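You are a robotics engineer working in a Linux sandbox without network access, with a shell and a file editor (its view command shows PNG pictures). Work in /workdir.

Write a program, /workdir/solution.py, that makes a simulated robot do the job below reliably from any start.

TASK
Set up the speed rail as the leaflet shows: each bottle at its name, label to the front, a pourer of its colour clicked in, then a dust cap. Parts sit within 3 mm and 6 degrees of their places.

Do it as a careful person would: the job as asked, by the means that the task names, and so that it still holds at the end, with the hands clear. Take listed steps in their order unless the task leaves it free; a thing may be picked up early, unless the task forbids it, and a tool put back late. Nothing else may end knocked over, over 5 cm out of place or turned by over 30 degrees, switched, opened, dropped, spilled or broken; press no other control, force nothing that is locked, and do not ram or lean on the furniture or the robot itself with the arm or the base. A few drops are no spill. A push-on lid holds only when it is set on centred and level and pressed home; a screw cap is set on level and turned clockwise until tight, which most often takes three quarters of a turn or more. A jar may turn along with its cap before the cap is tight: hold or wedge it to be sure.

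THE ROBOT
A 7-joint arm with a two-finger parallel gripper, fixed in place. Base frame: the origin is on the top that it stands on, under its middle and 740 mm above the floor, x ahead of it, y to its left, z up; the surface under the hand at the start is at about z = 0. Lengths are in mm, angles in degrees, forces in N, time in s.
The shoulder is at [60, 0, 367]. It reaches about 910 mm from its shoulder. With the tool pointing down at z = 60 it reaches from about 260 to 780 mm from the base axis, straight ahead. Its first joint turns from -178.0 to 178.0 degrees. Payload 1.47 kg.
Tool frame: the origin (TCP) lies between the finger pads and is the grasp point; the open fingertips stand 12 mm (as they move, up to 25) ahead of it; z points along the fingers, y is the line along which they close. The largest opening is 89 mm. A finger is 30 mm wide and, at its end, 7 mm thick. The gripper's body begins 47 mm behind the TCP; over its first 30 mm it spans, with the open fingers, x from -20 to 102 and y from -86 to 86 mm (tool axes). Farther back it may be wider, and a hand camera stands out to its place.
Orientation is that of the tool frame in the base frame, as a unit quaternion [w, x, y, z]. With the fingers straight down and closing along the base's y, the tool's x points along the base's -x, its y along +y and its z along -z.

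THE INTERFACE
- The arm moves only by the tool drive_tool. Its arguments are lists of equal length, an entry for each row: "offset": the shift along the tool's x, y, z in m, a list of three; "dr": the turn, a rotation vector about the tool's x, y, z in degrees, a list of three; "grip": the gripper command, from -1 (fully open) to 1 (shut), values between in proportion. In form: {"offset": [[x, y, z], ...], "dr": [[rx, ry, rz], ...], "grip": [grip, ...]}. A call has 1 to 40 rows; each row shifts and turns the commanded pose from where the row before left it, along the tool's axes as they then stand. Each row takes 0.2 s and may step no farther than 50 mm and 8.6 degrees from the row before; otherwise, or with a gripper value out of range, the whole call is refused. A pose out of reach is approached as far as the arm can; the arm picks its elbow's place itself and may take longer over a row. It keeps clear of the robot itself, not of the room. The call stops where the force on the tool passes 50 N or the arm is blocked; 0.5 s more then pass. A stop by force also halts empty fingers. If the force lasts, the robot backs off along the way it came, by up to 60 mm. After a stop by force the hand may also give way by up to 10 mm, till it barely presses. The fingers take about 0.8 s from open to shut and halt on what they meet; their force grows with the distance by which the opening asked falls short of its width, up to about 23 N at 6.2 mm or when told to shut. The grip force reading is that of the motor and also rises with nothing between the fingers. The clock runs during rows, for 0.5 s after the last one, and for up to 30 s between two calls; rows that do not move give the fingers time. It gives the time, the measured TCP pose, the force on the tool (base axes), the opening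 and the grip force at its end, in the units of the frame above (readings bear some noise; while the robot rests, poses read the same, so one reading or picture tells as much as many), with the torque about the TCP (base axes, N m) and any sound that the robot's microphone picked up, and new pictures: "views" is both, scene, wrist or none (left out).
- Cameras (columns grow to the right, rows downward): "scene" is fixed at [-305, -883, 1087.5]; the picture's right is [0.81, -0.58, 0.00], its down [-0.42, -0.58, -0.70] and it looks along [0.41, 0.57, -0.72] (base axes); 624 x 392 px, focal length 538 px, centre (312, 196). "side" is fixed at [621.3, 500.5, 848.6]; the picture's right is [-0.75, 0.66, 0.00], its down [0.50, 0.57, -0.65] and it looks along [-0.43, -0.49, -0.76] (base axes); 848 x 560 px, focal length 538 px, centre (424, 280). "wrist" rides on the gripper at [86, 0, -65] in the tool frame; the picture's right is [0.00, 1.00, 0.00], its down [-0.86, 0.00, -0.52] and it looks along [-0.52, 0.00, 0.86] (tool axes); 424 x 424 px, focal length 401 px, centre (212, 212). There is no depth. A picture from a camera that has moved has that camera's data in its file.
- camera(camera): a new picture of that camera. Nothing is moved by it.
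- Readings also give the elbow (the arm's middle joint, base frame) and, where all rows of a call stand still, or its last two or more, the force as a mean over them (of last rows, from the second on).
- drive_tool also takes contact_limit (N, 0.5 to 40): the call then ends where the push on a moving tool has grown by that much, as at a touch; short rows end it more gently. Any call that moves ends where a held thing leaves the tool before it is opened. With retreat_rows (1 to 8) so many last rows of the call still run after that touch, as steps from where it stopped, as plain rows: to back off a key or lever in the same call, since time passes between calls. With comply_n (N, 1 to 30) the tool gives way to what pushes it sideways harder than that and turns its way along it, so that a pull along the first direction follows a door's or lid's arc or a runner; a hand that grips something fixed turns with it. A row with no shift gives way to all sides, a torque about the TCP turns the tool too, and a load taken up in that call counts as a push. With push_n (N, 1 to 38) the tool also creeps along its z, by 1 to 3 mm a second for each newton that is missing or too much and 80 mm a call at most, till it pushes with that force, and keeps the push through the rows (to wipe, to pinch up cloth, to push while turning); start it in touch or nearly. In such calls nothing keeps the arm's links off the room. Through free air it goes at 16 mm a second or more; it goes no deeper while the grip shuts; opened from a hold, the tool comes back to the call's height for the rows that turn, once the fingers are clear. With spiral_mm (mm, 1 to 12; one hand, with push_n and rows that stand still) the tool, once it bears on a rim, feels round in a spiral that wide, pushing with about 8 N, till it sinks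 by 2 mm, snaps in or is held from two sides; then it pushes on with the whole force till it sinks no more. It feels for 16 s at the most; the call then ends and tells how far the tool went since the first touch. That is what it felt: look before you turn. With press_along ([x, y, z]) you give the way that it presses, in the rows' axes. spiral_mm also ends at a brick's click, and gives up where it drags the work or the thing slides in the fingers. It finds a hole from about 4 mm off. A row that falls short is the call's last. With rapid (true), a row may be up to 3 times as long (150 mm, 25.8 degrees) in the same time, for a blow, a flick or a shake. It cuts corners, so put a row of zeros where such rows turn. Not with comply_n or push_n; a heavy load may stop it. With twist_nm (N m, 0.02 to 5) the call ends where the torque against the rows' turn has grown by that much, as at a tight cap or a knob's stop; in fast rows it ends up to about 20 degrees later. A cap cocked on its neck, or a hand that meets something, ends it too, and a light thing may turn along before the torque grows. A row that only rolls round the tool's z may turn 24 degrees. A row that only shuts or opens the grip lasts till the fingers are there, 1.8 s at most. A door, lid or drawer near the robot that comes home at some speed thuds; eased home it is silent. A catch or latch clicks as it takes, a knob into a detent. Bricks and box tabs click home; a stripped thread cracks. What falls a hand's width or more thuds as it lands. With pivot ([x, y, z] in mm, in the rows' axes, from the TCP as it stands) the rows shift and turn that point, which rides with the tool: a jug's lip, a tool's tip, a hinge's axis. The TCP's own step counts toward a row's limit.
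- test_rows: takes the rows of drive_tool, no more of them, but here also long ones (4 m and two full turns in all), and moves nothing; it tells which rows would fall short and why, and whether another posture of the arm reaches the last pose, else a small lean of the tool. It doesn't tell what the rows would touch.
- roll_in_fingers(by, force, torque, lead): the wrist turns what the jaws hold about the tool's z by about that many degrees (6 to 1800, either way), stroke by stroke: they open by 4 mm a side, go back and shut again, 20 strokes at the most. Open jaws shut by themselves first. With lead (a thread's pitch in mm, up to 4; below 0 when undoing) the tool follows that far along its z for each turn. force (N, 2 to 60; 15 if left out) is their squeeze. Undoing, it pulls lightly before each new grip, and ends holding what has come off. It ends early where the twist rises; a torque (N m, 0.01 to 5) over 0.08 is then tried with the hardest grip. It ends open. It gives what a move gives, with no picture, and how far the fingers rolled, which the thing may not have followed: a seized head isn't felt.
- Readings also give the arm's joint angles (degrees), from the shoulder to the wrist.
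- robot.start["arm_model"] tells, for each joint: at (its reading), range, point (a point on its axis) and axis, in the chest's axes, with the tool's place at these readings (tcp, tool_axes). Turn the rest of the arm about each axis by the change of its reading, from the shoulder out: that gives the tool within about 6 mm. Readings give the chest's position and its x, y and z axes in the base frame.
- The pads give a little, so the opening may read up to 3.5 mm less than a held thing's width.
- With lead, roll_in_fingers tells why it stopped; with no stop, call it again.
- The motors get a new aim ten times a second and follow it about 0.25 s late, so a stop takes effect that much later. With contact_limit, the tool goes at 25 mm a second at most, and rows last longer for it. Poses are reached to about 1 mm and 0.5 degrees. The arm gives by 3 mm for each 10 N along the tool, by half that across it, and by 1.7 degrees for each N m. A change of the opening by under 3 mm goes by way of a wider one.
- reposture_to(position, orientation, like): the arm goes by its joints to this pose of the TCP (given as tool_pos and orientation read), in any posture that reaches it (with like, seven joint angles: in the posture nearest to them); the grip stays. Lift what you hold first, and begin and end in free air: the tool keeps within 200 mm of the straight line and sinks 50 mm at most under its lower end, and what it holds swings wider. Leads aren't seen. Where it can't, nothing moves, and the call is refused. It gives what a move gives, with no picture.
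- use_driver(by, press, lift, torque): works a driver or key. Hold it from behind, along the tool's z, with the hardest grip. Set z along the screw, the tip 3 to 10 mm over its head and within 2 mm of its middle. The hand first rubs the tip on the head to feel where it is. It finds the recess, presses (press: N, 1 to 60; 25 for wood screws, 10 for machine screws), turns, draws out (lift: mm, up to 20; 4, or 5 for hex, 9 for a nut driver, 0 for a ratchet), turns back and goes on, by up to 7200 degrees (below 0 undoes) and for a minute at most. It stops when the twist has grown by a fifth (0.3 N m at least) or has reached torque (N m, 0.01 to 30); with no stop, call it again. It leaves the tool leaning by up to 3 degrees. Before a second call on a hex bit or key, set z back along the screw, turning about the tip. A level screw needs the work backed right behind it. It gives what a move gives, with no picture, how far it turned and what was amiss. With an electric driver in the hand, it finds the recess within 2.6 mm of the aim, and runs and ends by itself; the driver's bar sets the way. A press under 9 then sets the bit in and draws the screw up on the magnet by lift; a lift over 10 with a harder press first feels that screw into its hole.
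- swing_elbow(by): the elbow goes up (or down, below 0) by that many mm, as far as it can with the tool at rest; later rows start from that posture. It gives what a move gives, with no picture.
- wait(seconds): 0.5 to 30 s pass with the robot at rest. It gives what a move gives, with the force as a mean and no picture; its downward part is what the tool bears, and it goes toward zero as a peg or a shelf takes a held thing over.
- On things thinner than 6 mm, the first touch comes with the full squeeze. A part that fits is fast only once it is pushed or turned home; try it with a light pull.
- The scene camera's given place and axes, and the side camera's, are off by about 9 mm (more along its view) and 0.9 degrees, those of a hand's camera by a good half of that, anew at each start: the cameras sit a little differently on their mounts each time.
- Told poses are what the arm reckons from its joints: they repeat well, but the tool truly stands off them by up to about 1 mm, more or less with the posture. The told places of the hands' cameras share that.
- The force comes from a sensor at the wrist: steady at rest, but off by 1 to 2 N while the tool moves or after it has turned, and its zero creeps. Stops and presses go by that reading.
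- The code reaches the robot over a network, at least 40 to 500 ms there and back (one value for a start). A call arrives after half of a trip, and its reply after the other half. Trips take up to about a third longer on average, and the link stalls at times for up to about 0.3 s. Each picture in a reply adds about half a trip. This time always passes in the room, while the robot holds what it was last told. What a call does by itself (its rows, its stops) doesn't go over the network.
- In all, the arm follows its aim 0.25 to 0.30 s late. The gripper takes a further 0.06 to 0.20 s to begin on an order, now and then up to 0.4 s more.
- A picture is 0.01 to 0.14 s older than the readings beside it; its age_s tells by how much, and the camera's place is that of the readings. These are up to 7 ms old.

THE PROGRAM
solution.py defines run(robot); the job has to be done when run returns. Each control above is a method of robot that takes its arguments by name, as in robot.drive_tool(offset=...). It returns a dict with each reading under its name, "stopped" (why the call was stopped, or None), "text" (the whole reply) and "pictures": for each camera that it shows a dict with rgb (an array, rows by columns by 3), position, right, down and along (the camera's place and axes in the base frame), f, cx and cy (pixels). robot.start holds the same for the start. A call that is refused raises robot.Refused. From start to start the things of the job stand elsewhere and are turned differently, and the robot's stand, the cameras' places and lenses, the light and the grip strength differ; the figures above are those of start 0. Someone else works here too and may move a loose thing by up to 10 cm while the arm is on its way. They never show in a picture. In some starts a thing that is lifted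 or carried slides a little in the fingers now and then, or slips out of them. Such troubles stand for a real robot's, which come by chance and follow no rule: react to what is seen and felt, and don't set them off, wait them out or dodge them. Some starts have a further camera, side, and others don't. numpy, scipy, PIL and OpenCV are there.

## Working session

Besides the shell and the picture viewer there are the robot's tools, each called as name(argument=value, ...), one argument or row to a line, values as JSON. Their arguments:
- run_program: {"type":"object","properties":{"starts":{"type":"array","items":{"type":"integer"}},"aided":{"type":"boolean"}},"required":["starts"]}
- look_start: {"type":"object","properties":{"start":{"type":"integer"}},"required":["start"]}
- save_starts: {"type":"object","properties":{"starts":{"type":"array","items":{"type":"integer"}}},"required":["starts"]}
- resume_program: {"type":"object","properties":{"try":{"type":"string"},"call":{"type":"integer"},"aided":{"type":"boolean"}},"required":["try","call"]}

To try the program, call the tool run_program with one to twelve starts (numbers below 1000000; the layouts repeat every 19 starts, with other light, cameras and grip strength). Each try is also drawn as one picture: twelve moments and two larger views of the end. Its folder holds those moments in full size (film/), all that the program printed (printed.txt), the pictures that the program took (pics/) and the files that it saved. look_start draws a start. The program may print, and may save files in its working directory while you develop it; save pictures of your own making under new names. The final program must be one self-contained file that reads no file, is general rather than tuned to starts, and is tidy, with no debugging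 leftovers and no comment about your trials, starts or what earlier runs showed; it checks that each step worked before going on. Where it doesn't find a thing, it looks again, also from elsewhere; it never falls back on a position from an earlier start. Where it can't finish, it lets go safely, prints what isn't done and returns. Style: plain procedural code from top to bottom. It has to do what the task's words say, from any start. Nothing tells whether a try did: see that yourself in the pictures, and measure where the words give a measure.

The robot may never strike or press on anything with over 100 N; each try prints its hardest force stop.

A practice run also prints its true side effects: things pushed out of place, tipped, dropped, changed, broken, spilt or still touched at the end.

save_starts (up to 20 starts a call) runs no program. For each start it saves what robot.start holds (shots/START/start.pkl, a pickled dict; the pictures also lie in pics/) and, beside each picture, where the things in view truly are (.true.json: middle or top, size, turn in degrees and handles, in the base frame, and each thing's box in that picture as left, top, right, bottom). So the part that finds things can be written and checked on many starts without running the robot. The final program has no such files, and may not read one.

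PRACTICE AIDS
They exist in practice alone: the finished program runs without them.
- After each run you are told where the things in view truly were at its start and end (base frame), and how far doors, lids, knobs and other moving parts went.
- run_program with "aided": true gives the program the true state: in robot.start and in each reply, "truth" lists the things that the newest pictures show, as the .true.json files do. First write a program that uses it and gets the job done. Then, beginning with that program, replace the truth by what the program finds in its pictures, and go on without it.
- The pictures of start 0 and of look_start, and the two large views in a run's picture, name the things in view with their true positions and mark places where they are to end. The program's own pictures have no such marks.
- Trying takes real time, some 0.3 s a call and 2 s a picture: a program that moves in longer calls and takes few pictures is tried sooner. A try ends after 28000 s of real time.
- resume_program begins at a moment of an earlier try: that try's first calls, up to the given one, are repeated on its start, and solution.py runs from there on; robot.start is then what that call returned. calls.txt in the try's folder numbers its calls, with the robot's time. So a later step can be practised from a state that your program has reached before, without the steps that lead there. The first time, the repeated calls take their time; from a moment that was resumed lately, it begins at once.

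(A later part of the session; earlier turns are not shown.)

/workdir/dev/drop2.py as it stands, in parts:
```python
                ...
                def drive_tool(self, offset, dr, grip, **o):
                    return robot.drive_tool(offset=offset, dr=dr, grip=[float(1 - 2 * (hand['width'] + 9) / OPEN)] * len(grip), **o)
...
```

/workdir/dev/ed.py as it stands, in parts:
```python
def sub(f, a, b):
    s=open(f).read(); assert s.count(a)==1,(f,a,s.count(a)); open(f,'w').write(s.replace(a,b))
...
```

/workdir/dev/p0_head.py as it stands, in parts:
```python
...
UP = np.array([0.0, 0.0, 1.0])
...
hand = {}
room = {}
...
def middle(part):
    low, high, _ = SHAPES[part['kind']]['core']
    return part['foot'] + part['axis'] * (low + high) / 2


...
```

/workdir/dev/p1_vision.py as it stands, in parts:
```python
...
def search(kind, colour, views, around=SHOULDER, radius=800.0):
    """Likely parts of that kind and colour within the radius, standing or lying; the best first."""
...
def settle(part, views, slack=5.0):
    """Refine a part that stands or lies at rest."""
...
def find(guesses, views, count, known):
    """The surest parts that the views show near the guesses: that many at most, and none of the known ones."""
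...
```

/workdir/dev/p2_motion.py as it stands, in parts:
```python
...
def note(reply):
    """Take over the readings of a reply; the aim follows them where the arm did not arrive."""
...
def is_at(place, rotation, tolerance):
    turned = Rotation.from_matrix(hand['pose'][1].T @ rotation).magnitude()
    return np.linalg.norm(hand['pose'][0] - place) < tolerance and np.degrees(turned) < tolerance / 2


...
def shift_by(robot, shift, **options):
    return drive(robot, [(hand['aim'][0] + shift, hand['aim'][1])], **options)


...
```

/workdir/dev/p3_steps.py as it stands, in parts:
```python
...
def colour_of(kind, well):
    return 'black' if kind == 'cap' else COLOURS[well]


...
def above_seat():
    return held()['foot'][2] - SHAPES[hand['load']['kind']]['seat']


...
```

```bash
cd /workdir && cat dev/p2_motion.py
```

```text
# ---------------------------------------------------------------- where the arm can go

def posture(places, rotations):
    """For tool poses, with the elbow up: joint angles, elbow, wrist, and the room left (below 0: none; 1: ample)."""
    upper_arm, forearm, crook_length, hand_length = 297.7, 351.2, 76.0, 247.0
    pointing = rotations[:, :, 2]
    heel = places - hand_length * pointing - SHOULDER
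    along = toward(bearing(heel))
    for _ in range(6):
        hinge = unit(np.cross(along, pointing))
        crook = np.cross(pointing, hinge)
        wrist = heel - crook_length * crook
        stretch, out = np.linalg.norm(wrist, axis=1), toward(bearing(wrist))
        spread = (upper_arm ** 2 + stretch ** 2 - forearm ** 2) / (2 * upper_arm * stretch)
        rise = np.arctan2(span(wrist), wrist[:, 2]) - np.arccos(np.clip(spread, -1, 1))
        elbow = upper_arm * (np.sin(rise)[:, None] * out + np.cos(rise)[:, None] * UP)
        slope = np.arctan2(((wrist - elbow) * out).sum(1), (wrist - elbow)[:, 2]) + np.radians(12.75)
        along = np.sin(slope)[:, None] * out + np.cos(slope)[:, None] * UP
    shoulder = np.degrees(rise) - 10.16
    joints = np.column_stack([
        bearing(wrist), shoulder, 0 * rise, np.degrees(slope) - shoulder, angle_about(along, np.cross(UP, out), hinge),
        angle_about(hinge, along, pointing), angle_about(pointing, crook, rotations[:, :, 0])])
    slack = np.min([(stretch - 140) / 40, (645 - stretch) / 40, (joints[:, 5] - 8) / 25, (150 - joints[:, 5]) / 25,
                    (168 - np.abs(joints[:, 6])) / 25, (115 - np.abs(joints[:, 4])) / 35,
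                    (108 - joints[:, 0]) / 10, ((wrist * toward(bearing(heel))).sum(1) - 60) / 60,
                    (span(places + rotations @ EYE - SHOULDER) - 125) / 40, (span(places - SHOULDER) - 110) / 30], 0)
    return joints, elbow + SHOULDER, wrist + SHOULDER, slack


def hand_balls(opening):
    """Spheres (x, y, z, radius) in the tool's axes: those of the fingertips, and those of the rest of the hand."""
    tip, half = finger_reach(opening), opening / 2
    tips, rest = [], [(86, 0, -68, 24), (68, 0, -92, 14), (48, 0, -115, 14), (-46, 0, -105, 30),
                      (0, 0, -105, 44), (0, 0, -150, 48), (0, 0, -200, 55), (0, 0, -250, 65)]
    for side in (-1, 1):
        tips += [(x, side * (half + 3.5), tip - z, 4) for x in (-12, -4, 4, 12) for z in (3, 12)]
        tips += [(x, side * (half + 8), tip - z, 8) for x in (-9, 9) for z in (24, 36)]
        rest += [(0, side * (half + 15), tip - 52, 16), (0, side * (0.6 * half + 40), -60, 20), (0, side * 22, -72, 26)]
    return np.array(tips, float), np.array(rest, float)


def clearance(places, rotations, opening, skip=(), load=None, floor=None):
    """For tool poses, the least gap between the hand, forearm or load and the things in the room."""
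    tips, rest = hand_balls(opening)
    balls = np.concatenate([tips, rest] + ([balls_of(load)] if load else []))
    _, elbow, wrist, _ = posture(places, rotations)
    forearm = wrist[:, None] + (elbow - wrist)[:, None] * np.array([0, 0.2, 0.4])[:, None]
    centres = np.concatenate([places[:, None] + balls[:, :3] @ rotations.transpose(0, 2, 1), forearm], 1)
    radii = np.append(balls[:, 3], [75, 70, 70])
    gaps = room_distance(centres, skip) - radii
    heights = centres[..., 2] - radii
    return np.minimum(gaps.min(1), heights[:, len(tips):].min(1) if floor is None else heights.min(1) - floor)


def room_distance(points, skip=()):
    """How far points are from the robot's plate, the furnishings, the unseen space behind the leaflet and the parts."""
    boxes = [PLATE, POLE] + without(room['trays'], skip)
    if room['leaflet']:
        centre, axes, _ = room['leaflet']
        behind = turn(UP * bearing(axes[:, 1]))
        boxes += [room['leaflet'], (centre + 230 * behind[:, 0], behind, np.array([100, 420, 900]))]
    if room['rail'] is not None:
        boxes.append(rail_box(room['rail']))
    gaps = [box_distance(points, box) for box in boxes]
    for part in without(room['loose'] + list(room['seated'].values()), skip):
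        balls = balls_of(part)
        gaps.append((cdist(points.reshape(-1, 3), balls[:, :3]) - balls[:, 3]).min(1).reshape(points.shape[:-1]))
    return np.min(gaps, 0)


def sight_gap(points, eyes, skip):
    """How widely the lines of sight from the eyes to the points pass the things in the room."""
    way = points[:, None] + unit(eyes - points)[:, None] * np.arange(14, 220, 6.0)[:, None]
    return room_distance(way, skip).min(1)


def pose_costs(places, rotations, opening, skip=(), lifts=(0, 25, 55), margin=0.0):
    """How awkward each tool pose is, with the way straight down to it; infinite where it can't be taken."""
    slack = np.min([posture(places + lift * UP, rotations)[3] for lift in lifts], 0)
    gap = np.min([clearance(places + lift * UP, rotations, opening, skip) for lift in lifts], 0) - margin
    return np.where((slack > 0) & (gap > 0), 3 * ramp(slack, 1, 0) ** 2 + 4 * ramp(gap, 12, 0) ** 2, np.inf)


# ---------------------------------------------------------------- moving

def note(reply):
    """Take over the readings of a reply; the aim follows them where the arm did not arrive."""
    w, x, y, z = reply['orientation']
    place, rotation = np.array(reply['tool_pos'], float), Rotation.from_quat([x, y, z, w]).as_matrix()
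    hand.update(pose=(place, rotation), joints=np.array(reply['joint angles']), width=reply['grip_width'])
    hand['heard'] += str(reply.get('heard') or '')
    if reply['stopped'] or 'aim' not in hand or not is_at(*hand['aim'], 2.5):
        hand['aim'] = hand['pose']
    if hand['load'] and (hand['width'] < 5 or 'left the tool' in (reply['stopped'] or '')):
        kind, hand['load'], room['stale'] = hand['load']['kind'], None, True
        raise RuntimeError(f'the {kind} slipped out of the fingers')
    return reply


def is_at(place, rotation, tolerance):
    turned = Rotation.from_matrix(hand['pose'][1].T @ rotation).magnitude()
    return np.linalg.norm(hand['pose'][0] - place) < tolerance and np.degrees(turned) < tolerance / 2


def drive(robot, poses, step=45.0, **options):
    """Go through the poses along straight lines; tells whether the robot got through without a stop."""
    (place, rotation), rows = hand['aim'], []
    for goal, goal_rotation in poses:
        spin = Rotation.from_matrix(rotation.T @ goal_rotation).as_rotvec(degrees=True)
        count = int(max(np.linalg.norm(goal - place) / step, np.linalg.norm(spin) / 8.4)) + 1
        shift = (goal - place) / count
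        for _ in range(count):
            offset = shift @ rotation / 1000
            place, rotation = place + shift, rotation @ turn(spin / count)
            rows.append((offset.tolist(), (spin / count).tolist(), (place, rotation)))
    for first in range(0, len(rows), 40):
        offsets, spins, aims = zip(*rows[first:first + 40])
        hand['aim'] = aims[-1]
        if note(robot.drive_tool(offset=list(offsets), dr=list(spins), grip=[hand['grip']] * len(aims), **options))['stopped']:
            return False
        if not is_at(*aims[-1], 12):
            return False
    return True


def shift_by(robot, shift, **options):
    return drive(robot, [(hand['aim'][0] + shift, hand['aim'][1])], **options)


def set_opening(robot, opening):
    grip = float(np.clip(1 - 2 * opening / OPEN, -1, 1))
    if grip != hand['grip']:
        hand['grip'] = grip
        shift_by(robot, 0)


def route(place, rotation):
    """Poses that lead round the robot's column to the goal, raised over things and kept within reach."""
    ends, last_roll = [], posture(place[None], rotation[None])[0][0, 6]
    for p, r, roll in ((*hand['aim'], hand['joints'][6]), (place, rotation, last_roll)):
        ends.append([azimuth(p), span(p - SHOULDER), p[2], wrap(heading_of(r) - azimuth(p) + roll) - roll,
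                     lean_for(r[2]), -np.degrees(np.arcsin(r[2, 1]))])
    change = np.subtract(ends[1], ends[0])
    length = np.linalg.norm([np.radians(change[0]) * max(ends[0][1], ends[1][1], SWEEP_RADIUS), *change[1:3]])
    turning = np.linalg.norm([change[0] + change[3], *change[4:]])
    count = int(max(length / (26 if hand['load'] else 40), turning / 8)) + 2
    angle, radius, height, roll, lean, cant = np.linspace(*ends, count).T
    swept = np.abs(angle - angle[0])
    radius += np.clip(SWEEP_RADIUS - radius, 0, 7 * np.minimum(swept, swept[::-1]))
    rotations = attitude(angle + roll, np.minimum(lean, 28) if length > 120 else lean, cant)
    floor = max([70] + [160 for part in room['loose'] if part['kind'] == 'bottle'])
    for _ in range(30):
        places = polar(angle, radius, height)
        cramped = posture(places, rotations)[3] < 0
        low = clearance(places, rotations, hand['width'], load=hand['load'], floor=floor) < 12
        if not (cramped | low).any():
            break
        radius += np.clip(EASY_REACH - radius, -10, 10) * ndimage.maximum_filter1d(cramped | low & (height > 400), 3)
        height = np.minimum(height + 12 * ndimage.maximum_filter1d(low, 3), 540)
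        height = np.minimum(np.maximum.accumulate(height), np.maximum.accumulate(height[::-1])[::-1])
    poses = list(zip(places, rotations))
    return poses[int(np.allclose(places[0], hand['aim'][0])):count - int(np.allclose(places[-1], place))] + [(place, rotation)]


def twist():
    """How far each joint stands from the plain posture."""
    place, rotation = hand['pose']
    return hand['joints'] - posture(place[None], rotation[None])[0][0]


def reposture(robot, place, rotation, joints):
    try:
        reply = robot.reposture_to(position=place.tolist(), like=joints.tolist(),
                                   orientation=np.roll(Rotation.from_matrix(rotation).as_quat(), 1).tolist())
    except robot.Refused:
        return False
    hand['aim'] = place, rotation
    return not note(reply)['stopped']


def follow_route(robot, place, rotation):
    """Drive to a pose leg by leg. The elbow drifts along straight rows, so it is eased back after each leg."""
    poses = route(place, rotation)
    for first in range(0, len(poses), 6):
        if not drive(robot, poses[first:first + 6]):
            return False
        drift = np.abs(twist()[:3]).max()
        if drift > 18:
            reposture(robot, *hand['aim'], hand['joints'] - twist() * min(1, 30 / drift))
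    return True


def cross_over(robot, place, rotation):
    """Rise above everything and go by the joints to the plain posture over this pose; tells whether that worked."""
    place = at_height(place, max(place[2], CRUISE_HEIGHT))
    joints, _, _, slack = posture(place[None], rotation[None])
    if slack[0] < 0:
        return False
    if hand['aim'][0][2] < CRUISE_HEIGHT - 5:
        drive(robot, route(at_height(hand['aim'][0], CRUISE_HEIGHT), hand['aim'][1]))
    return hand['pose'][0][2] > CRUISE_HEIGHT - 30 and reposture(robot, place, rotation, joints[0])


def straighten_arm(robot):
    """Take the plain posture in the middle of the arm's range."""
    angle = np.clip(azimuth(hand['pose'][0]), -80, 80)
    for radius, height in ((390, 440), (450, 520), (330, 560)):
        place, rotation = polar(angle, radius, height), attitude(angle, 15)
        follow_route(robot, place, rotation)
        if cross_over(robot, place, rotation) and not is_twisted():
            return


def is_twisted():
    return np.abs(twist()[:3]).max() > 35


def travel(robot, place, rotation):
    """Go to a pose in free air; the empty hand goes far by the joints."""
    if not hand['load'] and (span(place - hand['pose'][0]) > 160 or is_twisted()):
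        cross_over(robot, place, rotation)
    if is_twisted():
        straighten_arm(robot)
    if not (is_at(place, rotation, 2) or follow_route(robot, place, rotation)):
        straighten_arm(robot)
        if not follow_route(robot, place, rotation):
            raise RuntimeError('the arm did not get to its goal')


def take_view(robot, distance):
    return make_view(robot.camera(camera='wrist')['pictures']['wrist'], *hand['pose'], hand['width'], distance)


def look_at(robot, targets, distance, headings, lean=0.0, skip=()):
    """A clear view from one of the headings onto its target, as nearly as can be at that distance and lean."""
    heading, extra_lean, extra = np.stack(np.meshgrid(
        headings[0] + np.arange(0, 360, 10.0), [0, 12, -10, -20, -30], [0, 60, 140]), -1).reshape(-1, 3).T
    aside = np.abs(wrap(heading[:, None] - headings))
    targets = np.broadcast_to(targets, (len(headings), 3))[aside.argmin(1)]
    rotations = attitude(heading, lean + extra_lean)
    eyes = targets - rotations @ GAZE * (distance + extra)[:, None]
    places = eyes - rotations @ EYE
    costs = pose_costs(places, rotations, hand['width'], lifts=(0,), margin=15)
    costs += aside.min(1) / 25 + np.abs(extra_lean) / 20 + extra / 70 + 5 * ramp(sight_gap(targets, eyes, skip), 9, -1)
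    best = costs.argmin()
    if np.isinf(costs[best]):
        raise RuntimeError('there is no place to look from')
    travel(robot, places[best], rotations[best])
    return take_view(robot, distance + extra[best])
```

```bash
cd /workdir && head -c 29000 dev/p3_steps.py
```

```text
# ---------------------------------------------------------------- taking stock

def survey(robot, pattern):
    """Views of the whole table; each pattern looks from other places."""
    radius, height, lean, shift = ((370, 520, -28, 0), (480, 450, -8, 6), (440, 480, -42, -12))[pattern]
    set_opening(robot, OPEN)
    views = []
    for angle in np.arange(-98, 99, 28) * (1 if azimuth(hand['pose'][0]) < 0 else -1) + shift:
        with suppress(RuntimeError):
            travel(robot, polar(angle, radius, height), attitude(angle, lean))
        views.append(take_view(robot, height + 70))
    return views


def measure_room(robot):
    """Find the rail, the leaflet and the camera's true mount; tells whether the rail was found."""
    views = []
    for pattern in range(3):
        views += survey(robot, pattern)
        room.update(white=table_white(views[:8]), mount=np.zeros(6))
        room.update(rail=find_rail(views), leaflet=find_leaflet(views))
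        if room['rail'] is None or not calibrate(views):
            continue
        list_parts(views)
        mouths, back = wells(room['rail']), room['rail'][2] + 90
        stations = [(mouths[1], 330, 70, 0), (mouths[1], 300, 0, 15), (mouths.mean(0), 360, 0, -10),
                    (mouths[4], 300, 0, 15), (mouths[4], 330, -70, 0)]
        close = []
        for target, distance, aside, lean in stations[::1 if hand['pose'][0][1] > 0 else -1]:
            with suppress(RuntimeError):
                close.append(look_at(robot, target, distance, [back + aside], lean))
        if calibrate(close + views):
            room['leaflet'] = find_leaflet(views) or room['leaflet']
            list_parts(views)
            room['trays'] = list_trays()
            return True
    return False


def is_same(part, other):
    alike = (part['kind'], part['colour']) == (other['kind'], other['colour'])
    return alike and (part['kind'] != 'cap' or span(middle(part) - middle(other)) < 15)


def list_parts(views):
    """Bring the list of the parts that are not yet in place up to date; what the views miss stays on it."""
    wanted = [(kind, colour_of(kind, well)) for kind in SHAPES for well in range(6) if (kind, well) not in room['seated']]
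    found = [part for sort in dict.fromkeys(wanted) for part in find(search(*sort, views), views, wanted.count(sort), [])]
    missed = [part for part in room['loose'] if not any(is_same(part, other) for other in found)]
    room.update(loose=found + missed, views=views, stale=False)


def take_stock(robot, pattern):
    """Survey the table anew; what fell may also have shifted the rail or the leaflet."""
    views = survey(robot, pattern)
    if pattern == 0:
        calibrate(views, doubt=0.001)
        room['leaflet'] = find_leaflet(views) or room['leaflet']
    list_parts(views)


def list_trays():
    """The trays as boxes: each has a row of three pourers along one side and its caps along the other."""
    pourers, caps = [[part['foot'] for part in room['loose'] if part['kind'] == kind] for kind in ('pourer', 'cap')]
    trays = []
    for foot in pourers:
        beside = [other for other in pourers if abs(span(other - foot) - TRAY_PITCH) < 8]
        if len(beside) == 2 and caps:
            axes = turn(UP * bearing(beside[0] - beside[1]))
            inward = axes[:, 1] * np.sign(min(caps - foot, key=span) @ axes[:, 1])
            trays.append((at_height(foot + TRAY_ROW * inward, TRAY_SIZE[2] / 2), axes, TRAY_SIZE / 2))
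    return trays


def colour_of(kind, well):
    return 'black' if kind == 'cap' else COLOURS[well]


def locate(robot, kind, well):
    """The loose part that this well needs, freshly measured from two sides, and the views of it."""
    colour, patterns = colour_of(kind, well), [0, 1, 2]
    for _ in range(14):
        known = [part for part in room['loose'] if (part['kind'], part['colour']) == (kind, colour)]
        if patterns and (room['stale'] or not known):
            take_stock(robot, patterns.pop(0))
            continue
        if not known:
            break
        guess = min(known, key=lambda part: (sum(is_same(part, other) for other in room['stuck']), tilt(part) > 30,
                                             span(middle(part) - wells(room['rail'])[well])))
        spot, standing = middle(guess), tilt(guess) < 30
        set_opening(robot, max(hand['width'], 45) if standing and kind != 'bottle' else OPEN)
        distance, aside = (310, 55) if kind == 'bottle' else (260, 35)
        aside *= -1 if hand['joints'][6] > 0 else 1
        views = [look_at(robot, spot, distance, [azimuth(spot) + side], skip=[guess]) for side in (aside, -aside)]
        guesses = search(kind, colour, views, spot, 30 if standing else 130) + [guess]
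        found = find(guesses, views, 1, without(known, [guess]))
        room.update(loose=without(room['loose'], [guess]) + found, stale=not found)
        if found and span(middle(found[0]) - spot) < (12 if standing else 30):
            return found[0], views
    return None, []


def point_closed_end_first(robot, cap, views):
    """Make a cap's axis run from its dark bore to its closed end; tells whether its ends could be told apart."""
    for lean in (15, 8, 22, None):
        ahead, behind = [bore_darkness(cap, way, views) for way in (1, -1)]
        if abs(ahead - behind) > 0.6 or lean is None:
            break
        ways = np.array([way for way, seen in ((1, ahead), (-1, behind)) if abs(seen) < 0.6] or [1, -1])[:, None]
        ends = middle(cap) + 20 * ways * cap['axis']
        views.append(look_at(robot, ends, 240, bearing(ways * cap['axis']), lean, [cap]))
    if ahead > behind:
        cap.update(end_for_end(cap))
    return abs(ahead - behind) > 0.3


def read_label(robot, bottle, views):
    """Note the way the label faces, looking from further sides; tells whether an edge of it came into plain view."""
    for lean in (10, 0, -8, 15, None):
        bottle['facing'], exact = label_bearing(bottle, views)
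        if exact or lean is None:
            return exact
        edges = bottle['facing'] + np.array([-1, 1]) * LABEL_HALF_ANGLE
        spots = bottle['foot'] + 26 * toward(edges) + 85 * UP
        views = views + [look_at(robot, spots, 250, edges + [-8, 8], lean, [bottle])]
        bottle.update(refine(bottle, views, freedoms([1, 1, 0.05], [0, 0, 0]), 4))


def free_spots(near):
    """Bare places on the table with room around them, the handiest first."""
    spots = polar(*np.mgrid[-100:101:4, 320:521:25].reshape(2, -1), 0.0)
    patches = spots[:, None] + np.concatenate([r * toward(np.arange(0, 360, 30.0)) for r in (20, 45, 70)])
    bare, seen = 0, 0.01
    for view in room['views']:
        pixels = project(view, patches)
        rgb, free = sample(view['rgb'], pixels) / room['white'], sample(view['free'], pixels)
        bare, seen = bare + free * (rgb.min(2) > 0.68) * (np.ptp(rgb, axis=2) < 0.045), seen + free
    worth = (np.minimum(room_distance(spots + 25 * UP), 130) - 0.12 * span(spots - near)
             - 500 * (bare / seen < 0.4).mean(1))
    return spots[np.argsort(-worth)[:25]]


# ---------------------------------------------------------------- choosing a grasp

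def grasp_poses(part, headings, lean, hold=None, aside=0.0):
    """Tool poses that put the pads round the part, and the part's width between them."""
    shape, rotations = SHAPES[part['kind']], attitude(headings, lean)
    if tilt(part) < 30:
        height, width = hold or shape['standing']
        return np.tile(part['foot'] + height * part['axis'], (len(headings), 1)), rotations, width
    height, width, depth = shape['lying']
    height, width = hold or (height, width)
    spot = part['foot'] + height * part['axis']
    lowest = finger_reach(width) * np.cos(np.radians(lean)) + 15 * abs(np.sin(np.radians(lean)))
    pad = [aside or np.clip(lean / 2, -12, 12), 0, finger_reach(width) - 4]
    return at_height(spot - rotations @ pad, max(spot[2] - depth, 2.5) + lowest), rotations, width


def upright_poses(load, foot, headings):
    """Tool poses that hold the load upright with its foot there."""
    rotations = attitude(headings, lean_for(load['axis']))
    return foot - rotations @ load['foot'], rotations


def seat_of(kind, well):
    below = room['seated'].get(('pourer', well)) or room['seated'].get(('bottle', well))
    return at_height(below['foot'] if below and kind != 'bottle' else wells(room['rail'])[well], SHAPES[kind]['seat'])


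def parts_in(well):
    return [part for (_, place), part in room['seated'].items() if place == well]


def plan_transfer(part, well, hold=None):
    """The best grasp that lets the part go straight to its seat: (pose, width, heading there), or None."""
    back, standing = room['rail'][2] + 90, tilt(part) < 30
    ring, skip = np.arange(-180, 180, 6.0), [part] + (room['trays'] if standing else [])
    headings = ring + part.get('facing', 0) if standing else np.array([bearing(-part['axis'])])
    leans = {18: 0, 10: 0.4, 27: 0.6, 0: 1} if standing else {-45: 0, -36: 0, -27: 0, -15: 0}
    if span(part['foot'] - seat_of(part['kind'], well)) < 10:
        skip += parts_in(well)
    best, plan = np.inf, None
    for lean, effort in leans.items():
        places, rotations, width = grasp_poses(part, headings, lean, hold)
        load = into_tool(part, places[0], rotations[0])
        if lean_for(load['axis']) > 66:
            continue
        costs = effort + pose_costs(places, rotations, width + GAPE, skip)[:, None] + np.abs(ring) / 90
        costs += pose_costs(*upright_poses(load, seat_of(part['kind'], well), back + ring), width + GAPE,
                            skip + parts_in(well))
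        costs += (np.abs(wrap(headings - azimuth(places))) / 400 + times_tried(places, rotations))[:, None]
        if 'facing' in part:
            askew = np.abs(wrap(part['facing'] + 180 + ring - headings[:, None]))
            costs += (askew > 1) * (4 + askew / 12)
        pick, put = np.unravel_index(costs.argmin(), costs.shape)
        if costs[pick, put] < best:
            best, plan = costs[pick, put], ((places[pick], rotations[pick]), width, back + ring[put])
    return plan


def plan_rearranging(part):
    """The best grasp of a lying part, to stand a bottle up or else to lay it elsewhere.

    Gives the pose, the part's width, the extra opening that a skew grasp needs, and whether it can be stood up.
    """
    ways, skews = np.repeat([180, 0], 5), np.tile([0, -12, 12, -24, 24], 2)
    options = []
    for rank, (height, width, across) in enumerate(SHAPES[part['kind']]['holds']):
        for lean, aside in product((-45, -38, -25, -12, 0, 8, 15, 22), (0, -10, 10) if across else (0,)):
            headings = bearing(part['axis']) + across + ways + skews
            places, rotations, _ = grasp_poses(part, headings, lean, (height, width), aside)
            for place, rotation, way, skew in zip(places, rotations, ways, np.abs(skews)):
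                stands = (part['kind'], rank, way, skew) == ('bottle', 0, 180, 0) and lean + tilt(part) < 60
                cost = pose_costs(place[None], rotation[None], width + GAPE + skew / 2, [part])[0]
                cost += 5 * times_tried(place, rotation) + abs(aside) / 9
                cost += 0 if stands else 4 + rank + skew / 8 + abs(lean) / 50
                options.append((cost, ((place, rotation), width, skew / 2, stands)))
    cost, plan = min(options, key=lambda option: option[0])
    return plan if np.isfinite(cost) else None


def plan_shove(part):
    """A stroke of the shut fingers that shoves the part toward a free spot: (place, rotation, shift), or None."""
    centre, balls = middle(part), balls_of(part)
    goal, height = free_spots(centre)[0], max(min(centre[2], part['foot'][2]) - 7, 2.5)
    rotations = attitude(*np.mgrid[0:360:15, -30:31:10, -24:25:12].reshape(3, -1))
    tips = rotations[:, :, 2] * finger_reach(0) - np.outer(np.abs(rotations[:, 2, :2]) @ [15, 7], UP)
    strokes = product(toward(bearing(part['axis']) + np.arange(0, 360, 10.0)), (30, 70, 140))
    for way, length in sorted(strokes, key=lambda stroke: span(centre + stroke[0] * stroke[1] - goal)):
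        passage = balls[:, :3] + way * np.linspace(0, length, 8)[:, None, None]
        gaps = (room_distance(passage, [part]) - balls[:, 3]).min(1)
        if gaps.min() < min(gaps[0], 0) - 4:
            continue
        line = centre - np.outer(np.arange(150), way)
        behind = line[(span(line[:, None] - balls[:, :3]) < balls[:, 3] + 20).any(1)][-1]
        for aside in (0, -7, 7, -12, 12):
            start, shift = at_height(behind + aside * np.cross(UP, way), height), (length + 20) * way
            track = start + 4 * UP + np.outer(np.linspace(0, 1, 8), shift)
            if room_distance(track, [part]).min() < 7 or any(span(start - other) < 9 for other in room['strokes']):
                continue
            costs = sum(pose_costs(start - tips + share * shift, rotations, 0, [part] if share else [])
                        for share in (0, 0.5, 1))
            if np.isfinite(costs.min()):
                room['strokes'].append(start)
                return start - tips[costs.argmin()], rotations[costs.argmin()], shift
    return None


def plan_setting_down(upright):
    """A pose that puts the load on a free spot of the table: standing, or lying as suits the next grasp.

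    What is upside down is set down aslant, so that it comes to lie.
    """
    load, headings = hand['load'], np.arange(0, 360, 10.0)
    lean = lean_for(load['axis'] if upright else hand['pose'][1][2])
    if tilt(held()) > 150:
        lean += 42 if lean < -5 else -42
    rotations = attitude(headings, lean)
    feet, axes = rotations @ load['foot'], rotations @ load['axis']
    heights, radii = np.array(SHAPES[load['kind']]['solid']).T
    lowest = feet[0, 2] + (heights * axes[0, 2] - radii * span(axes[0])).min()
    options = []
    for rank, spot in enumerate(free_spots(hand['pose'][0])):
        places = at_height(spot - rotations @ middle(load), -lowest)
        costs = pose_costs(places, rotations, hand['width'] + GAPE) + rank / 15
        if not upright:
            costs += np.minimum(pose_costs(at_height(places, 30.0), attitude(bearing(-axes), -45), 60), 9)
        options.append((costs.min(), places[costs.argmin()], rotations[costs.argmin()]))
    cost, place, rotation = min(options, key=lambda option: option[0])
    if np.isinf(cost):
        raise RuntimeError('there is no free spot on the table')
    return place, rotation


def times_tried(places, rotations):
    """How often much the same grasps have already come to nothing."""
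    return sum(((span(places - place) < 25) & (np.abs(rotations[..., 1] @ rotation[:, 1]) > 0.9)
                for place, rotation in room['grasps']), np.zeros(places.shape[:-1]))


# ---------------------------------------------------------------- handling

def held():
    return out_of_tool(hand['load'], *hand['pose'])


def pick_up(robot, part, views, pose, width, wider=0.0):
    """Look once more from just above the part, then close the fingers on it."""
    place, rotation = pose
    set_opening(robot, width + GAPE + wider)
    travel(robot, place + 52 * UP, rotation)
    view = take_view(robot, 200)
    now = refine(part, [view], freedoms([3, 3, 0.05], [0, 0, 0]), 6)
    if now['support'] < 0.5 or span(now['foot'] - part['foot']) > 4.5:
        raise RuntimeError(f"the {part['kind']} is no longer where it was")
    now = settle(part, views + [view], 3)
    place = place + (middle(now) - middle(part)) * [1, 1, tilt(part) < 30]
    if not drive(robot, [(place + 40 * UP, rotation), (place, rotation)], contact_limit=6):
        if hand['pose'][0][2] > place[2] + 3:
            raise RuntimeError(f"the hand met something on its way down to the {part['kind']}")
        shift_by(robot, 3 * UP)
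    load = into_tool(now, *hand['pose'])
    if abs(load['axis'][1]) < 0.7:
        load.update(foot=load['foot'] * [1, 0, 1], axis=unit(load['axis'] * [1, 0, 1]))
    set_opening(robot, 0)
    if abs(hand['width'] - width) > 4.5:
        raise RuntimeError(f"the fingers did not close on the {part['kind']}")
    room['loose'] = without(room['loose'], [part])
    hand.update(load=load, source=hand['pose'])


def let_go(robot):
    """Open the fingers and rise clear; gives the part as it was left."""
    part, hand['load'] = held(), None
    set_opening(robot, hand['width'] + GAPE)
    shift_by(robot, 55 * UP, step=20)
    return part


def set_down(robot, place, rotation):
    travel(robot, place + 25 * UP, rotation)
    shift_by(robot, -32 * UP, step=2, contact_limit=4)
    return let_go(robot)


def shove(robot, part):
    """Push the part toward a free spot with the shut fingers; tells whether there is a stroke for that."""
    plan = plan_shove(part)
    if plan is None:
        return False
    place, rotation, shift = plan
    set_opening(robot, 0)
    travel(robot, place + 55 * UP, rotation)
    if shift_by(robot, -55 * UP, contact_limit=5) or hand['pose'][0][2] < place[2] + 3:
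        shift_by(robot, UP)
        shift_by(robot, shift, contact_limit=10)
        shift_by(robot, -3 * unit(shift))
        part['foot'] = part['foot'] + 0.7 * at_height(hand['pose'][0] - place, 0)
    shift_by(robot, 55 * UP, step=20)
    return True


def hover(robot, well, heading, height):
    """Hold the load upright with its foot that high over its seat, and line the two up by a picture."""
    kind = hand['load']['kind']
    place, rotation = upright_poses(hand['load'], seat_of(kind, well) + height * UP, heading)
    if not is_at(place, rotation, 40):
        travel(robot, place + 25 * UP, rotation)
    drive(robot, [(place, rotation)], step=12)
    view = take_view(robot, 150)
    doubt = 3 if abs(lean_for(hand['load']['axis'])) > 30 else 0.5 if kind == 'cap' else 1
    seen = refine(held(), [view], freedoms([doubt, 0.3, doubt], [0, doubt / 2, 0], hand['pose'][1]), 7)
    if seen['support'] > 0.55:
        hand['load'] = into_tool(seen, *hand['pose'])
    if kind != 'bottle':
        below = room['seated']['bottle' if kind == 'pourer' else 'pourer', well]
        seen = refine(below, [view], freedoms([1.5, 1.5, 0.05], [0, 0, 0]), 4)
        if seen['support'] > 0.55:
            below['foot'] = seen['foot']
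    goal = upright_poses(hand['load'], seat_of(kind, well) + (height - 4) * UP, heading)
    drive(robot, [(goal[0] + hand['aim'][0] - hand['pose'][0], goal[1])])
    shift_by(robot, (goal[0] - hand['pose'][0]) * 0.7 - 2 * UP)


def above_seat():
    return held()['foot'][2] - SHAPES[hand['load']['kind']]['seat']


def lower_to(robot, height, force):
    """Lower the load's foot to that height over its seat, feeling for the opening if it lands on a rim."""
    if not shift_by(robot, (height - above_seat()) * UP, step=3, contact_limit=force) and above_seat() > max(height + 3, 10):
        note(robot.drive_tool(offset=[[0, 0, 0]] * 3, dr=[[0, 0, 0]] * 3, grip=[1] * 3, push_n=8, spiral_mm=5,
                              press_along=(-hand['pose'][1][2]).tolist()))
        hand['aim'] = hand['pose']
        if above_seat() > height + 3:
            shift_by(robot, (height - above_seat()) * UP, step=3, contact_limit=force)
    return above_seat() < max(height, 0) + 6


def bring_home(robot):
    """Lower the load till it rests on its seat, and press a pourer, harder each time, till it clicks."""
    kind, hand['heard'] = hand['load']['kind'], ''
    entered = lower_to(robot, *dict(bottle=(-5, 6), pourer=(7, 4), cap=(-2, 3))[kind])
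    if not entered or kind != 'pourer':
        return entered
    for force in (12, 20, 30):
        if 'snap' not in hand['heard']:
            shift_by(robot, -(above_seat() + force / 4) * UP, step=2, contact_limit=force)
    return 'snap' in hand['heard'] or -4 < above_seat() < 2


def insert(robot, well, heading):
    """Bring the load to its seat from above, lining it up anew if it does not go in."""
    kind = hand['load']['kind']
    start = dict(bottle=50, pourer=31, cap=46)[kind]
    for _ in range(3):
        hover(robot, well, heading, start)
        if bring_home(robot):
            return
        shift_by(robot, (start - above_seat()) * UP, step=8)
    raise RuntimeError(f'the {kind} does not go in')


# ---------------------------------------------------------------- the steps

def carry_to_seat(robot, part, views, well):
    """Take the part straight to its seat; tells whether a grasp allows that."""
    kind = part['kind']
    if kind == 'bottle' and tilt(part) < 30:
        read_label(robot, part, views)
    ready = kind == 'pourer' or (kind == 'cap' and point_closed_end_first(robot, part, views)) or tilt(part) < 30
    plan = plan_transfer(part, well) if ready else None
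    if plan is None or (times_tried(*plan[0]) and tilt(part) > 30):
        return False
    pose, width, heading = plan
    room['grasps'].append(pose)
    pick_up(robot, part, views, pose, width)
    shift_by(robot, 50 * UP, step=15)
    insert(robot, well, heading)
    part = room['seated'][kind, well] = dict(let_go(robot), foot=seat_of(kind, well), axis=UP, proud=0, home=True)
    if kind == 'bottle':
        part['facing'] += heading - heading_of(pose[1])
    return True


def rearrange(robot, part, views):
    """Stand a lying bottle up, or lay a lying part where it is easier to grasp; tells whether a grasp allows that."""
    plan = plan_rearranging(part) if tilt(part) > 30 else None
    if plan is None:
        return False
    pose, width, wider, stands = plan
    room['grasps'].append(pose)
    pick_up(robot, part, views, pose, width, wider)
    shift_by(robot, 60 * UP, step=15)
    room['loose'].append(set_down(robot, *plan_setting_down(stands)))
    return True


def bring_part(robot, part, views, well):
    """Get the part one step nearer to its seat, by a shove if no grasp serves; tells whether it could be got at."""
    failures = sum(span(place - middle(part)) < 70 for place, _ in room['grasps'])
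    grasped = failures < 4 and (carry_to_seat(robot, part, views, well) or rearrange(robot, part, views))
    room['grasps'] = []
    return grasped or shove(robot, part) or failures >= 4


def is_seen(robot, part, well):
    """Whether a picture, from right here or else from either side, shows the part in its place."""
    length = SHAPES[part['kind']]['length']
    for aside in [None] * int(span(hand['pose'][0] - part['foot']) < 30) + [35, -35]:
        view = take_view(robot, 160) if aside is None else look_at(
            robot, part['foot'] + 0.7 * length * UP, 220 + length / 3, [room['rail'][2] + 90 + aside], 20, parts_in(well))
        if part['kind'] == 'cap':
            if looks_black(part, view):
                return True
        else:
            seen = refine(part, [view], freedoms([0.3, 0.3, 2], [0, 0, 0]), 6)
            if seen['support'] > 0.55:
                part['proud'] = seen['foot'][2] - part['foot'][2]
                return True
    return False


def seat_again(robot, part, well):
    """Take hold of a part that fell into place or stands proud, and bring it home by feel."""
    plan = plan_transfer(part, well)
    if plan is None:
        raise RuntimeError(f"the hand can't get at the {part['kind']}")
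    pick_up(robot, dict(part, foot=part['foot'] + part['proud'] * UP), [], *plan[:2])
    if part['kind'] != 'pourer':
        shift_by(robot, 12 * UP, step=6)
    part['home'] = bring_home(robot)
    let_go(robot)


def square_label(robot, well):
    """Turn the bottle in its well until its label faces the front; a pourer's collar is then grasped with its lip."""
    bottle, front = room['seated']['bottle', well], room['rail'][2] - 90
    topped = ('pourer', well) in room['seated']
    for _ in range(5):
        exact, facing = read_label(robot, bottle, []), bottle['facing']
        if exact and abs(wrap(facing - front)) < (4.2 if topped else 2.7):
            return True
        plan = plan_transfer(bottle, well, COLLAR_HOLD if topped else None)
        if plan is None or (topped and not exact):
            break
        pose, width, heading = plan
        pick_up(robot, bottle, [], pose, width)
        first = heading_of(hand['pose'][1])
        swing = wrap(heading - front + 180) - wrap(first - front + 180)
        sweep = first + np.linspace(0, swing, 2 + int(abs(swing) / 6))
        drive(robot, zip(*upright_poses(hand['load'], seat_of('bottle', well) + 4 * UP, sweep)))
        shift_by(robot, -8 * UP, step=2, contact_limit=6)
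        let_go(robot)
        bottle['facing'] += swing
        for part in parts_in(well):
            part['foot'] = at_height(seat_of('bottle', well), part['foot'][2])
    return False


def free_hand(robot):
    """After a setback: put back what is held, or failing that lower it till it rests; open the fingers and rise."""
    if hand['load']:
        room['stale'] = True
        with suppress(RuntimeError):
            shift_by(robot, 60 * UP, step=15)
            set_down(robot, *hand['source'])
    if hand['load']:
        hand['load'] = None
        shift_by(robot, -hand['pose'][0][2] * UP, step=5, contact_limit=5)
    set_opening(robot, min(max(hand['width'] + 8, 30), OPEN))
    shift_by(robot, 55 * UP, step=20)


def fit_part(robot, kind, well):
    """Get this well's bottle, pourer or cap into place and see that it is, beginning anew after each setback."""
    room.update(grasps=[], strokes=[])
    for _ in range(14):
        try:
            part = room['seated'].get((kind, well))
            if part is None:
                part, views = locate(robot, kind, well)
                if part is None:
                    print(f'{SYRUPS[well]} {kind}: it is nowhere to be seen')
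                    return False
                if not bring_part(robot, part, views, well):
                    print(f"{SYRUPS[well]} {kind}: the hand can't get at it")
                    room['stuck'].append(part)
                    return False
            elif not is_seen(robot, part, well):
                del room['seated'][kind, well]
                room['stale'] = True
            elif not part['home'] or (kind == 'pourer' and part['proud'] > 3):
                seat_again(robot, part, well)
            else:
                return square_label(robot, well)
        except (RuntimeError, robot.Refused) as setback:
            print(f'{SYRUPS[well]} {kind}: {setback}')
            # What slips out right over its seat may have fallen into place; the next look will tell.
            if not hand['load'] and span(hand['pose'][0] - seat_of(kind, well)) < 30:
                room['seated'].setdefault((kind, well), dict(
                    kind=kind, colour=colour_of(kind, well), foot=seat_of(kind, well), axis=UP, proud=0, home=False))
            free_hand(robot)
    return False


def run(robot):
    hand.clear()
    hand.update(grip=-1.0, load=None, heard='')
    room.update(mount=np.zeros(6), rail=None, leaflet=None, trays=[], loose=[], stuck=[], seated={}, stale=False)
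    note(robot.start)
    shift_by(robot, UP * max(0, 400 - hand['pose'][0][2]))
    if not measure_room(robot):
        print('Nothing is done: the rail was not found.')
        return
    order, done = np.argsort(span(wells(room['rail']) - SHOULDER)).tolist(), []
    for kind in SHAPES:
        for well in order:
            fit_part(robot, kind, well)
        # A second round sees that all still holds, and tries once more where it does not.
        done += [(kind, well) for well in sorted(order) if fit_part(robot, kind, well)]
        order = [well for well in order if (kind, well) in room['seated']]
    shift_by(robot, UP * max(0, CRUISE_HEIGHT - hand['pose'][0][2]))
    undone = [f'{SYRUPS[well]} {kind}' for kind in SHAPES for well in range(6) if (kind, well) not in done]
    print('Not done: ' + ', '.join(undone) if undone else 'The speed rail is set up.')
```

```bash
cd /workdir && tail -c +29001 dev/p3_steps.py
```

```text
(no output)
```

```bash
cd /workdir && rm -rf tmp/dev_bak4 && cp -r dev tmp/dev_bak4 && awk 'length>120 {print FILENAME":"FNR": "length": "$0}' dev/p[0-9]_*.py; cat dev/ed.py; ls; ls tries* runs* 2>/dev/null | tail -20
```

```text
dev/p0_head.py:49: 125:                    rims=[(19.8, 13.6), (30.3, 13.6), (66, 2.1)], sole=[(0.3, 7.5)], shank=[(2, 7.8, 9, 8), (11, 8, 18, 8.2)],
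dev/p1_vision.py:373: 121:         return max((settle(dict(guess, foot=middle(guess) - half * axis, axis=axis), views) for axis in axes), key=merit)
dev/p2_motion.py:119: 127:         if note(robot.drive_tool(offset=list(offsets), dr=list(spins), grip=[hand['grip']] * len(aims), **options))['stopped']:
dev/p2_motion.py:162: 127:     return poses[int(np.allclose(places[0], hand['aim'][0])):count - int(np.allclose(places[-1], place))] + [(place, rotation)]
dev/p3_steps.py:47: 122:     wanted = [(kind, colour_of(kind, well)) for kind in SHAPES for well in range(6) if (kind, well) not in room['seated']]
dev/p3_steps.py:48: 122:     found = [part for sort in dict.fromkeys(wanted) for part in find(search(*sort, views), views, wanted.count(sort), [])]
dev/p3_steps.py:372: 125:     if not shift_by(robot, (height - above_seat()) * UP, step=3, contact_limit=force) and above_seat() > max(height + 3, 10):
dev/p3_steps.py:453: 122:             robot, part['foot'] + 0.7 * length * UP, 220 + length / 3, [room['rail'][2] + 90 + aside], 20, parts_in(well))
def sub(f, a, b):
    s=open(f).read(); assert s.count(a)==1,(f,a,s.count(a)); open(f,'w').write(s.replace(a,b))
def between(f, a, b, new):
    s=open(f).read(); i=s.index(a); j=s.index(b,i) if b else len(s); open(f,'w').write(s[:i]+new+s[j:])
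__pycache__
dev
pics
runs
shots
solution.py
start0
tmp
022_start52
022_start53
023_start100
023_start101
023_start102
023_start103
024_start53
024_start54
024_start55
024_start56
024_start58
024_start59
025_start60
025_start61
026_start62
026_start63
026_start64
026_start65
026_start66
026_start67
```

```bash
cd /workdir/dev && cat > /tmp/e1.py <<'EOF'
from ed import *
sub('p0_head.py', """                   rims=[(19.8, 13.6), (30.3, 13.6), (66, 2.1)], sole=[(0.3, 7.5)], shank=[(2, 7.8, 9, 8), (11, 8, 18, 8.2)],
                   core=(20, 31, 13.5), balls=[(8, 9), (26, 15), (43, 6), (53, 5), (62, 5)],""",
"""                   rims=[(19.8, 13.6), (30.3, 13.6), (66, 2.1)], sole=[(0.3, 7.5)],
                   shank=[(2, 7.8, 9, 8), (11, 8, 18, 8.2)], core=(20, 31, 13.5),
                   balls=[(8, 9), (26, 15), (43, 6), (53, 5), (62, 5)],""")
sub('p1_vision.py', """        return max((settle(dict(guess, foot=middle(guess) - half * axis, axis=axis), views) for axis in axes), key=merit)
""", """        parts = [dict(guess, foot=middle(guess) - half * axis, axis=axis) for axis in axes]
        return max((settle(part, views) for part in parts), key=merit)
""")
sub('p2_motion.py', """        if note(robot.drive_tool(offset=list(offsets), dr=list(spins), grip=[hand['grip']] * len(aims), **options))['stopped']:
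            return False
        if not is_at(*aims[-1], 12):
            return False
""", """        reply = note(robot.drive_tool(offset=list(offsets), dr=list(spins), grip=[hand['grip']] * len(aims), **options))
        if reply['stopped'] or not is_at(*aims[-1], 12):
            return False
""")
sub('p2_motion.py', """    poses = list(zip(places, rotations))
    return poses[int(np.allclose(places[0], hand['aim'][0])):count - int(np.allclose(places[-1], place))] + [(place, rotation)]
""", """    first, last = int(np.allclose(places[0], hand['aim'][0])), count - int(np.allclose(places[-1], place))
    return list(zip(places, rotations))[first:last] + [(place, rotation)]
""")
sub('p3_steps.py', """    wanted = [(kind, colour_of(kind, well)) for kind in SHAPES for well in range(6) if (kind, well) not in room['seated']]
    found = [part for sort in dict.fromkeys(wanted) for part in find(search(*sort, views), views, wanted.count(sort), [])]
""", """    wanted = [(kind, colour_of(kind, well))
              for kind, well in product(SHAPES, range(6)) if (kind, well) not in room['seated']]
    found = [part for sort in dict.fromkeys(wanted)
             for part in find(search(*sort, views), views, wanted.count(sort), [])]
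""")
sub('p3_steps.py', """    if not shift_by(robot, (height - above_seat()) * UP, step=3, contact_limit=force) and above_seat() > max(height + 3, 10):
""", """    touched = not shift_by(robot, (height - above_seat()) * UP, step=3, contact_limit=force)
    if touched and above_seat() > max(height + 3, 10):
""")
sub('p3_steps.py', """    length = SHAPES[part['kind']]['length']
    for aside in""", """    length, back = SHAPES[part['kind']]['length'], room['rail'][2] + 90
    for aside in""")
sub('p3_steps.py', "220 + length / 3, [room['rail'][2] + 90 + aside], 20,", "220 + length / 3, [back + aside], 20,")
EOF
PYTHONPATH=. python /tmp/e1.py; awk 'length>120 {print FILENAME":"FNR": "length": "$0}' p[0-9]_*.py; ./build.sh; cd ..; python -m pyflakes solution.py 2>&1 | head; ls runs/026_start66 | head -20; cat runs/026_start66/printed.txt | tail -30; cat dev/t57.py
```

```text
1490 ../solution.py
python3.13: No module named pyflakes
calls.txt
film
film.png
log.txt
pics
printed.txt
shot001.pkl
shot002.pkl
shot003.pkl
shot004.pkl
shot005.pkl
shot006.pkl
shot007.pkl
shot008.pkl
shot009.pkl
shot010.pkl
shot011.pkl
shot012.pkl
shot013.pkl
shot014.pkl
cola cap: it is nowhere to be seen
cola cap: it is nowhere to be seen
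Not done: cola cap
from ev import *
ims = []
for r, n, kind, col, c in [('013_start32', 1, 'bottle', 'brown', (287, 280, 57)), ('024_start56', 396, 'cap', 'black', (282, -72, 9)), ('024_start56', 498, 'cap', 'black', (485, -501, 9)), ('024_start53', 182, 'cap', 'black', (302, 642, 9)), ('017_start48', 142, 'cap', 'black', (456, 119, 22))]:
    d, ns, T, k = [s for s in surv if r in s[0] and s[1][0] == n][0]
    print(r, [(s[1][0], round(shots(d, s[1][:1])[0]['p'][2])) for s in surv if r in s[0] and any(span(t[2] - c) < 5 for t in s[2])])
    room.update(trays=[]); room.update(shots(d, [k])[0]['room']); V = [mk(s) for s in shots(d, ns)]; c = np.array(c, float)
    g = search(kind, col, V); near = [x for x in g if span(middle(x) - c) < 20]
    print(len(g), g[-1]['score'], [(np.round(middle(x)).tolist(), round(tilt(x)), round(float(x['score']), 2)) for x in near])
    ps = [fit_resting(x, nearest_views(x, V)) for x in near]
    print('   ', [(np.round(middle(x)).tolist(), round(tilt(x)), round(float(x['score']), 2), round(float(x['support']), 2)) for x in ps])
    for v in nearest_views(dict(kind='cap', foot=c - 20 * UP, axis=UP), V):
        ims.append(crop(v, sorted(ps, key=merit)[-1:], c, 90 if kind == 'bottle' else 45, 240))
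        m = colour_map(v, kind, col, kind == 'bottle')
        ims.append(crop(dict(v, rgb=np.dstack([m / (5 if kind == 'cap' else 1)] * 3) * room['white']), [], c, 90 if kind == 'bottle' else 45, 240))
mont(ims, 6)
```

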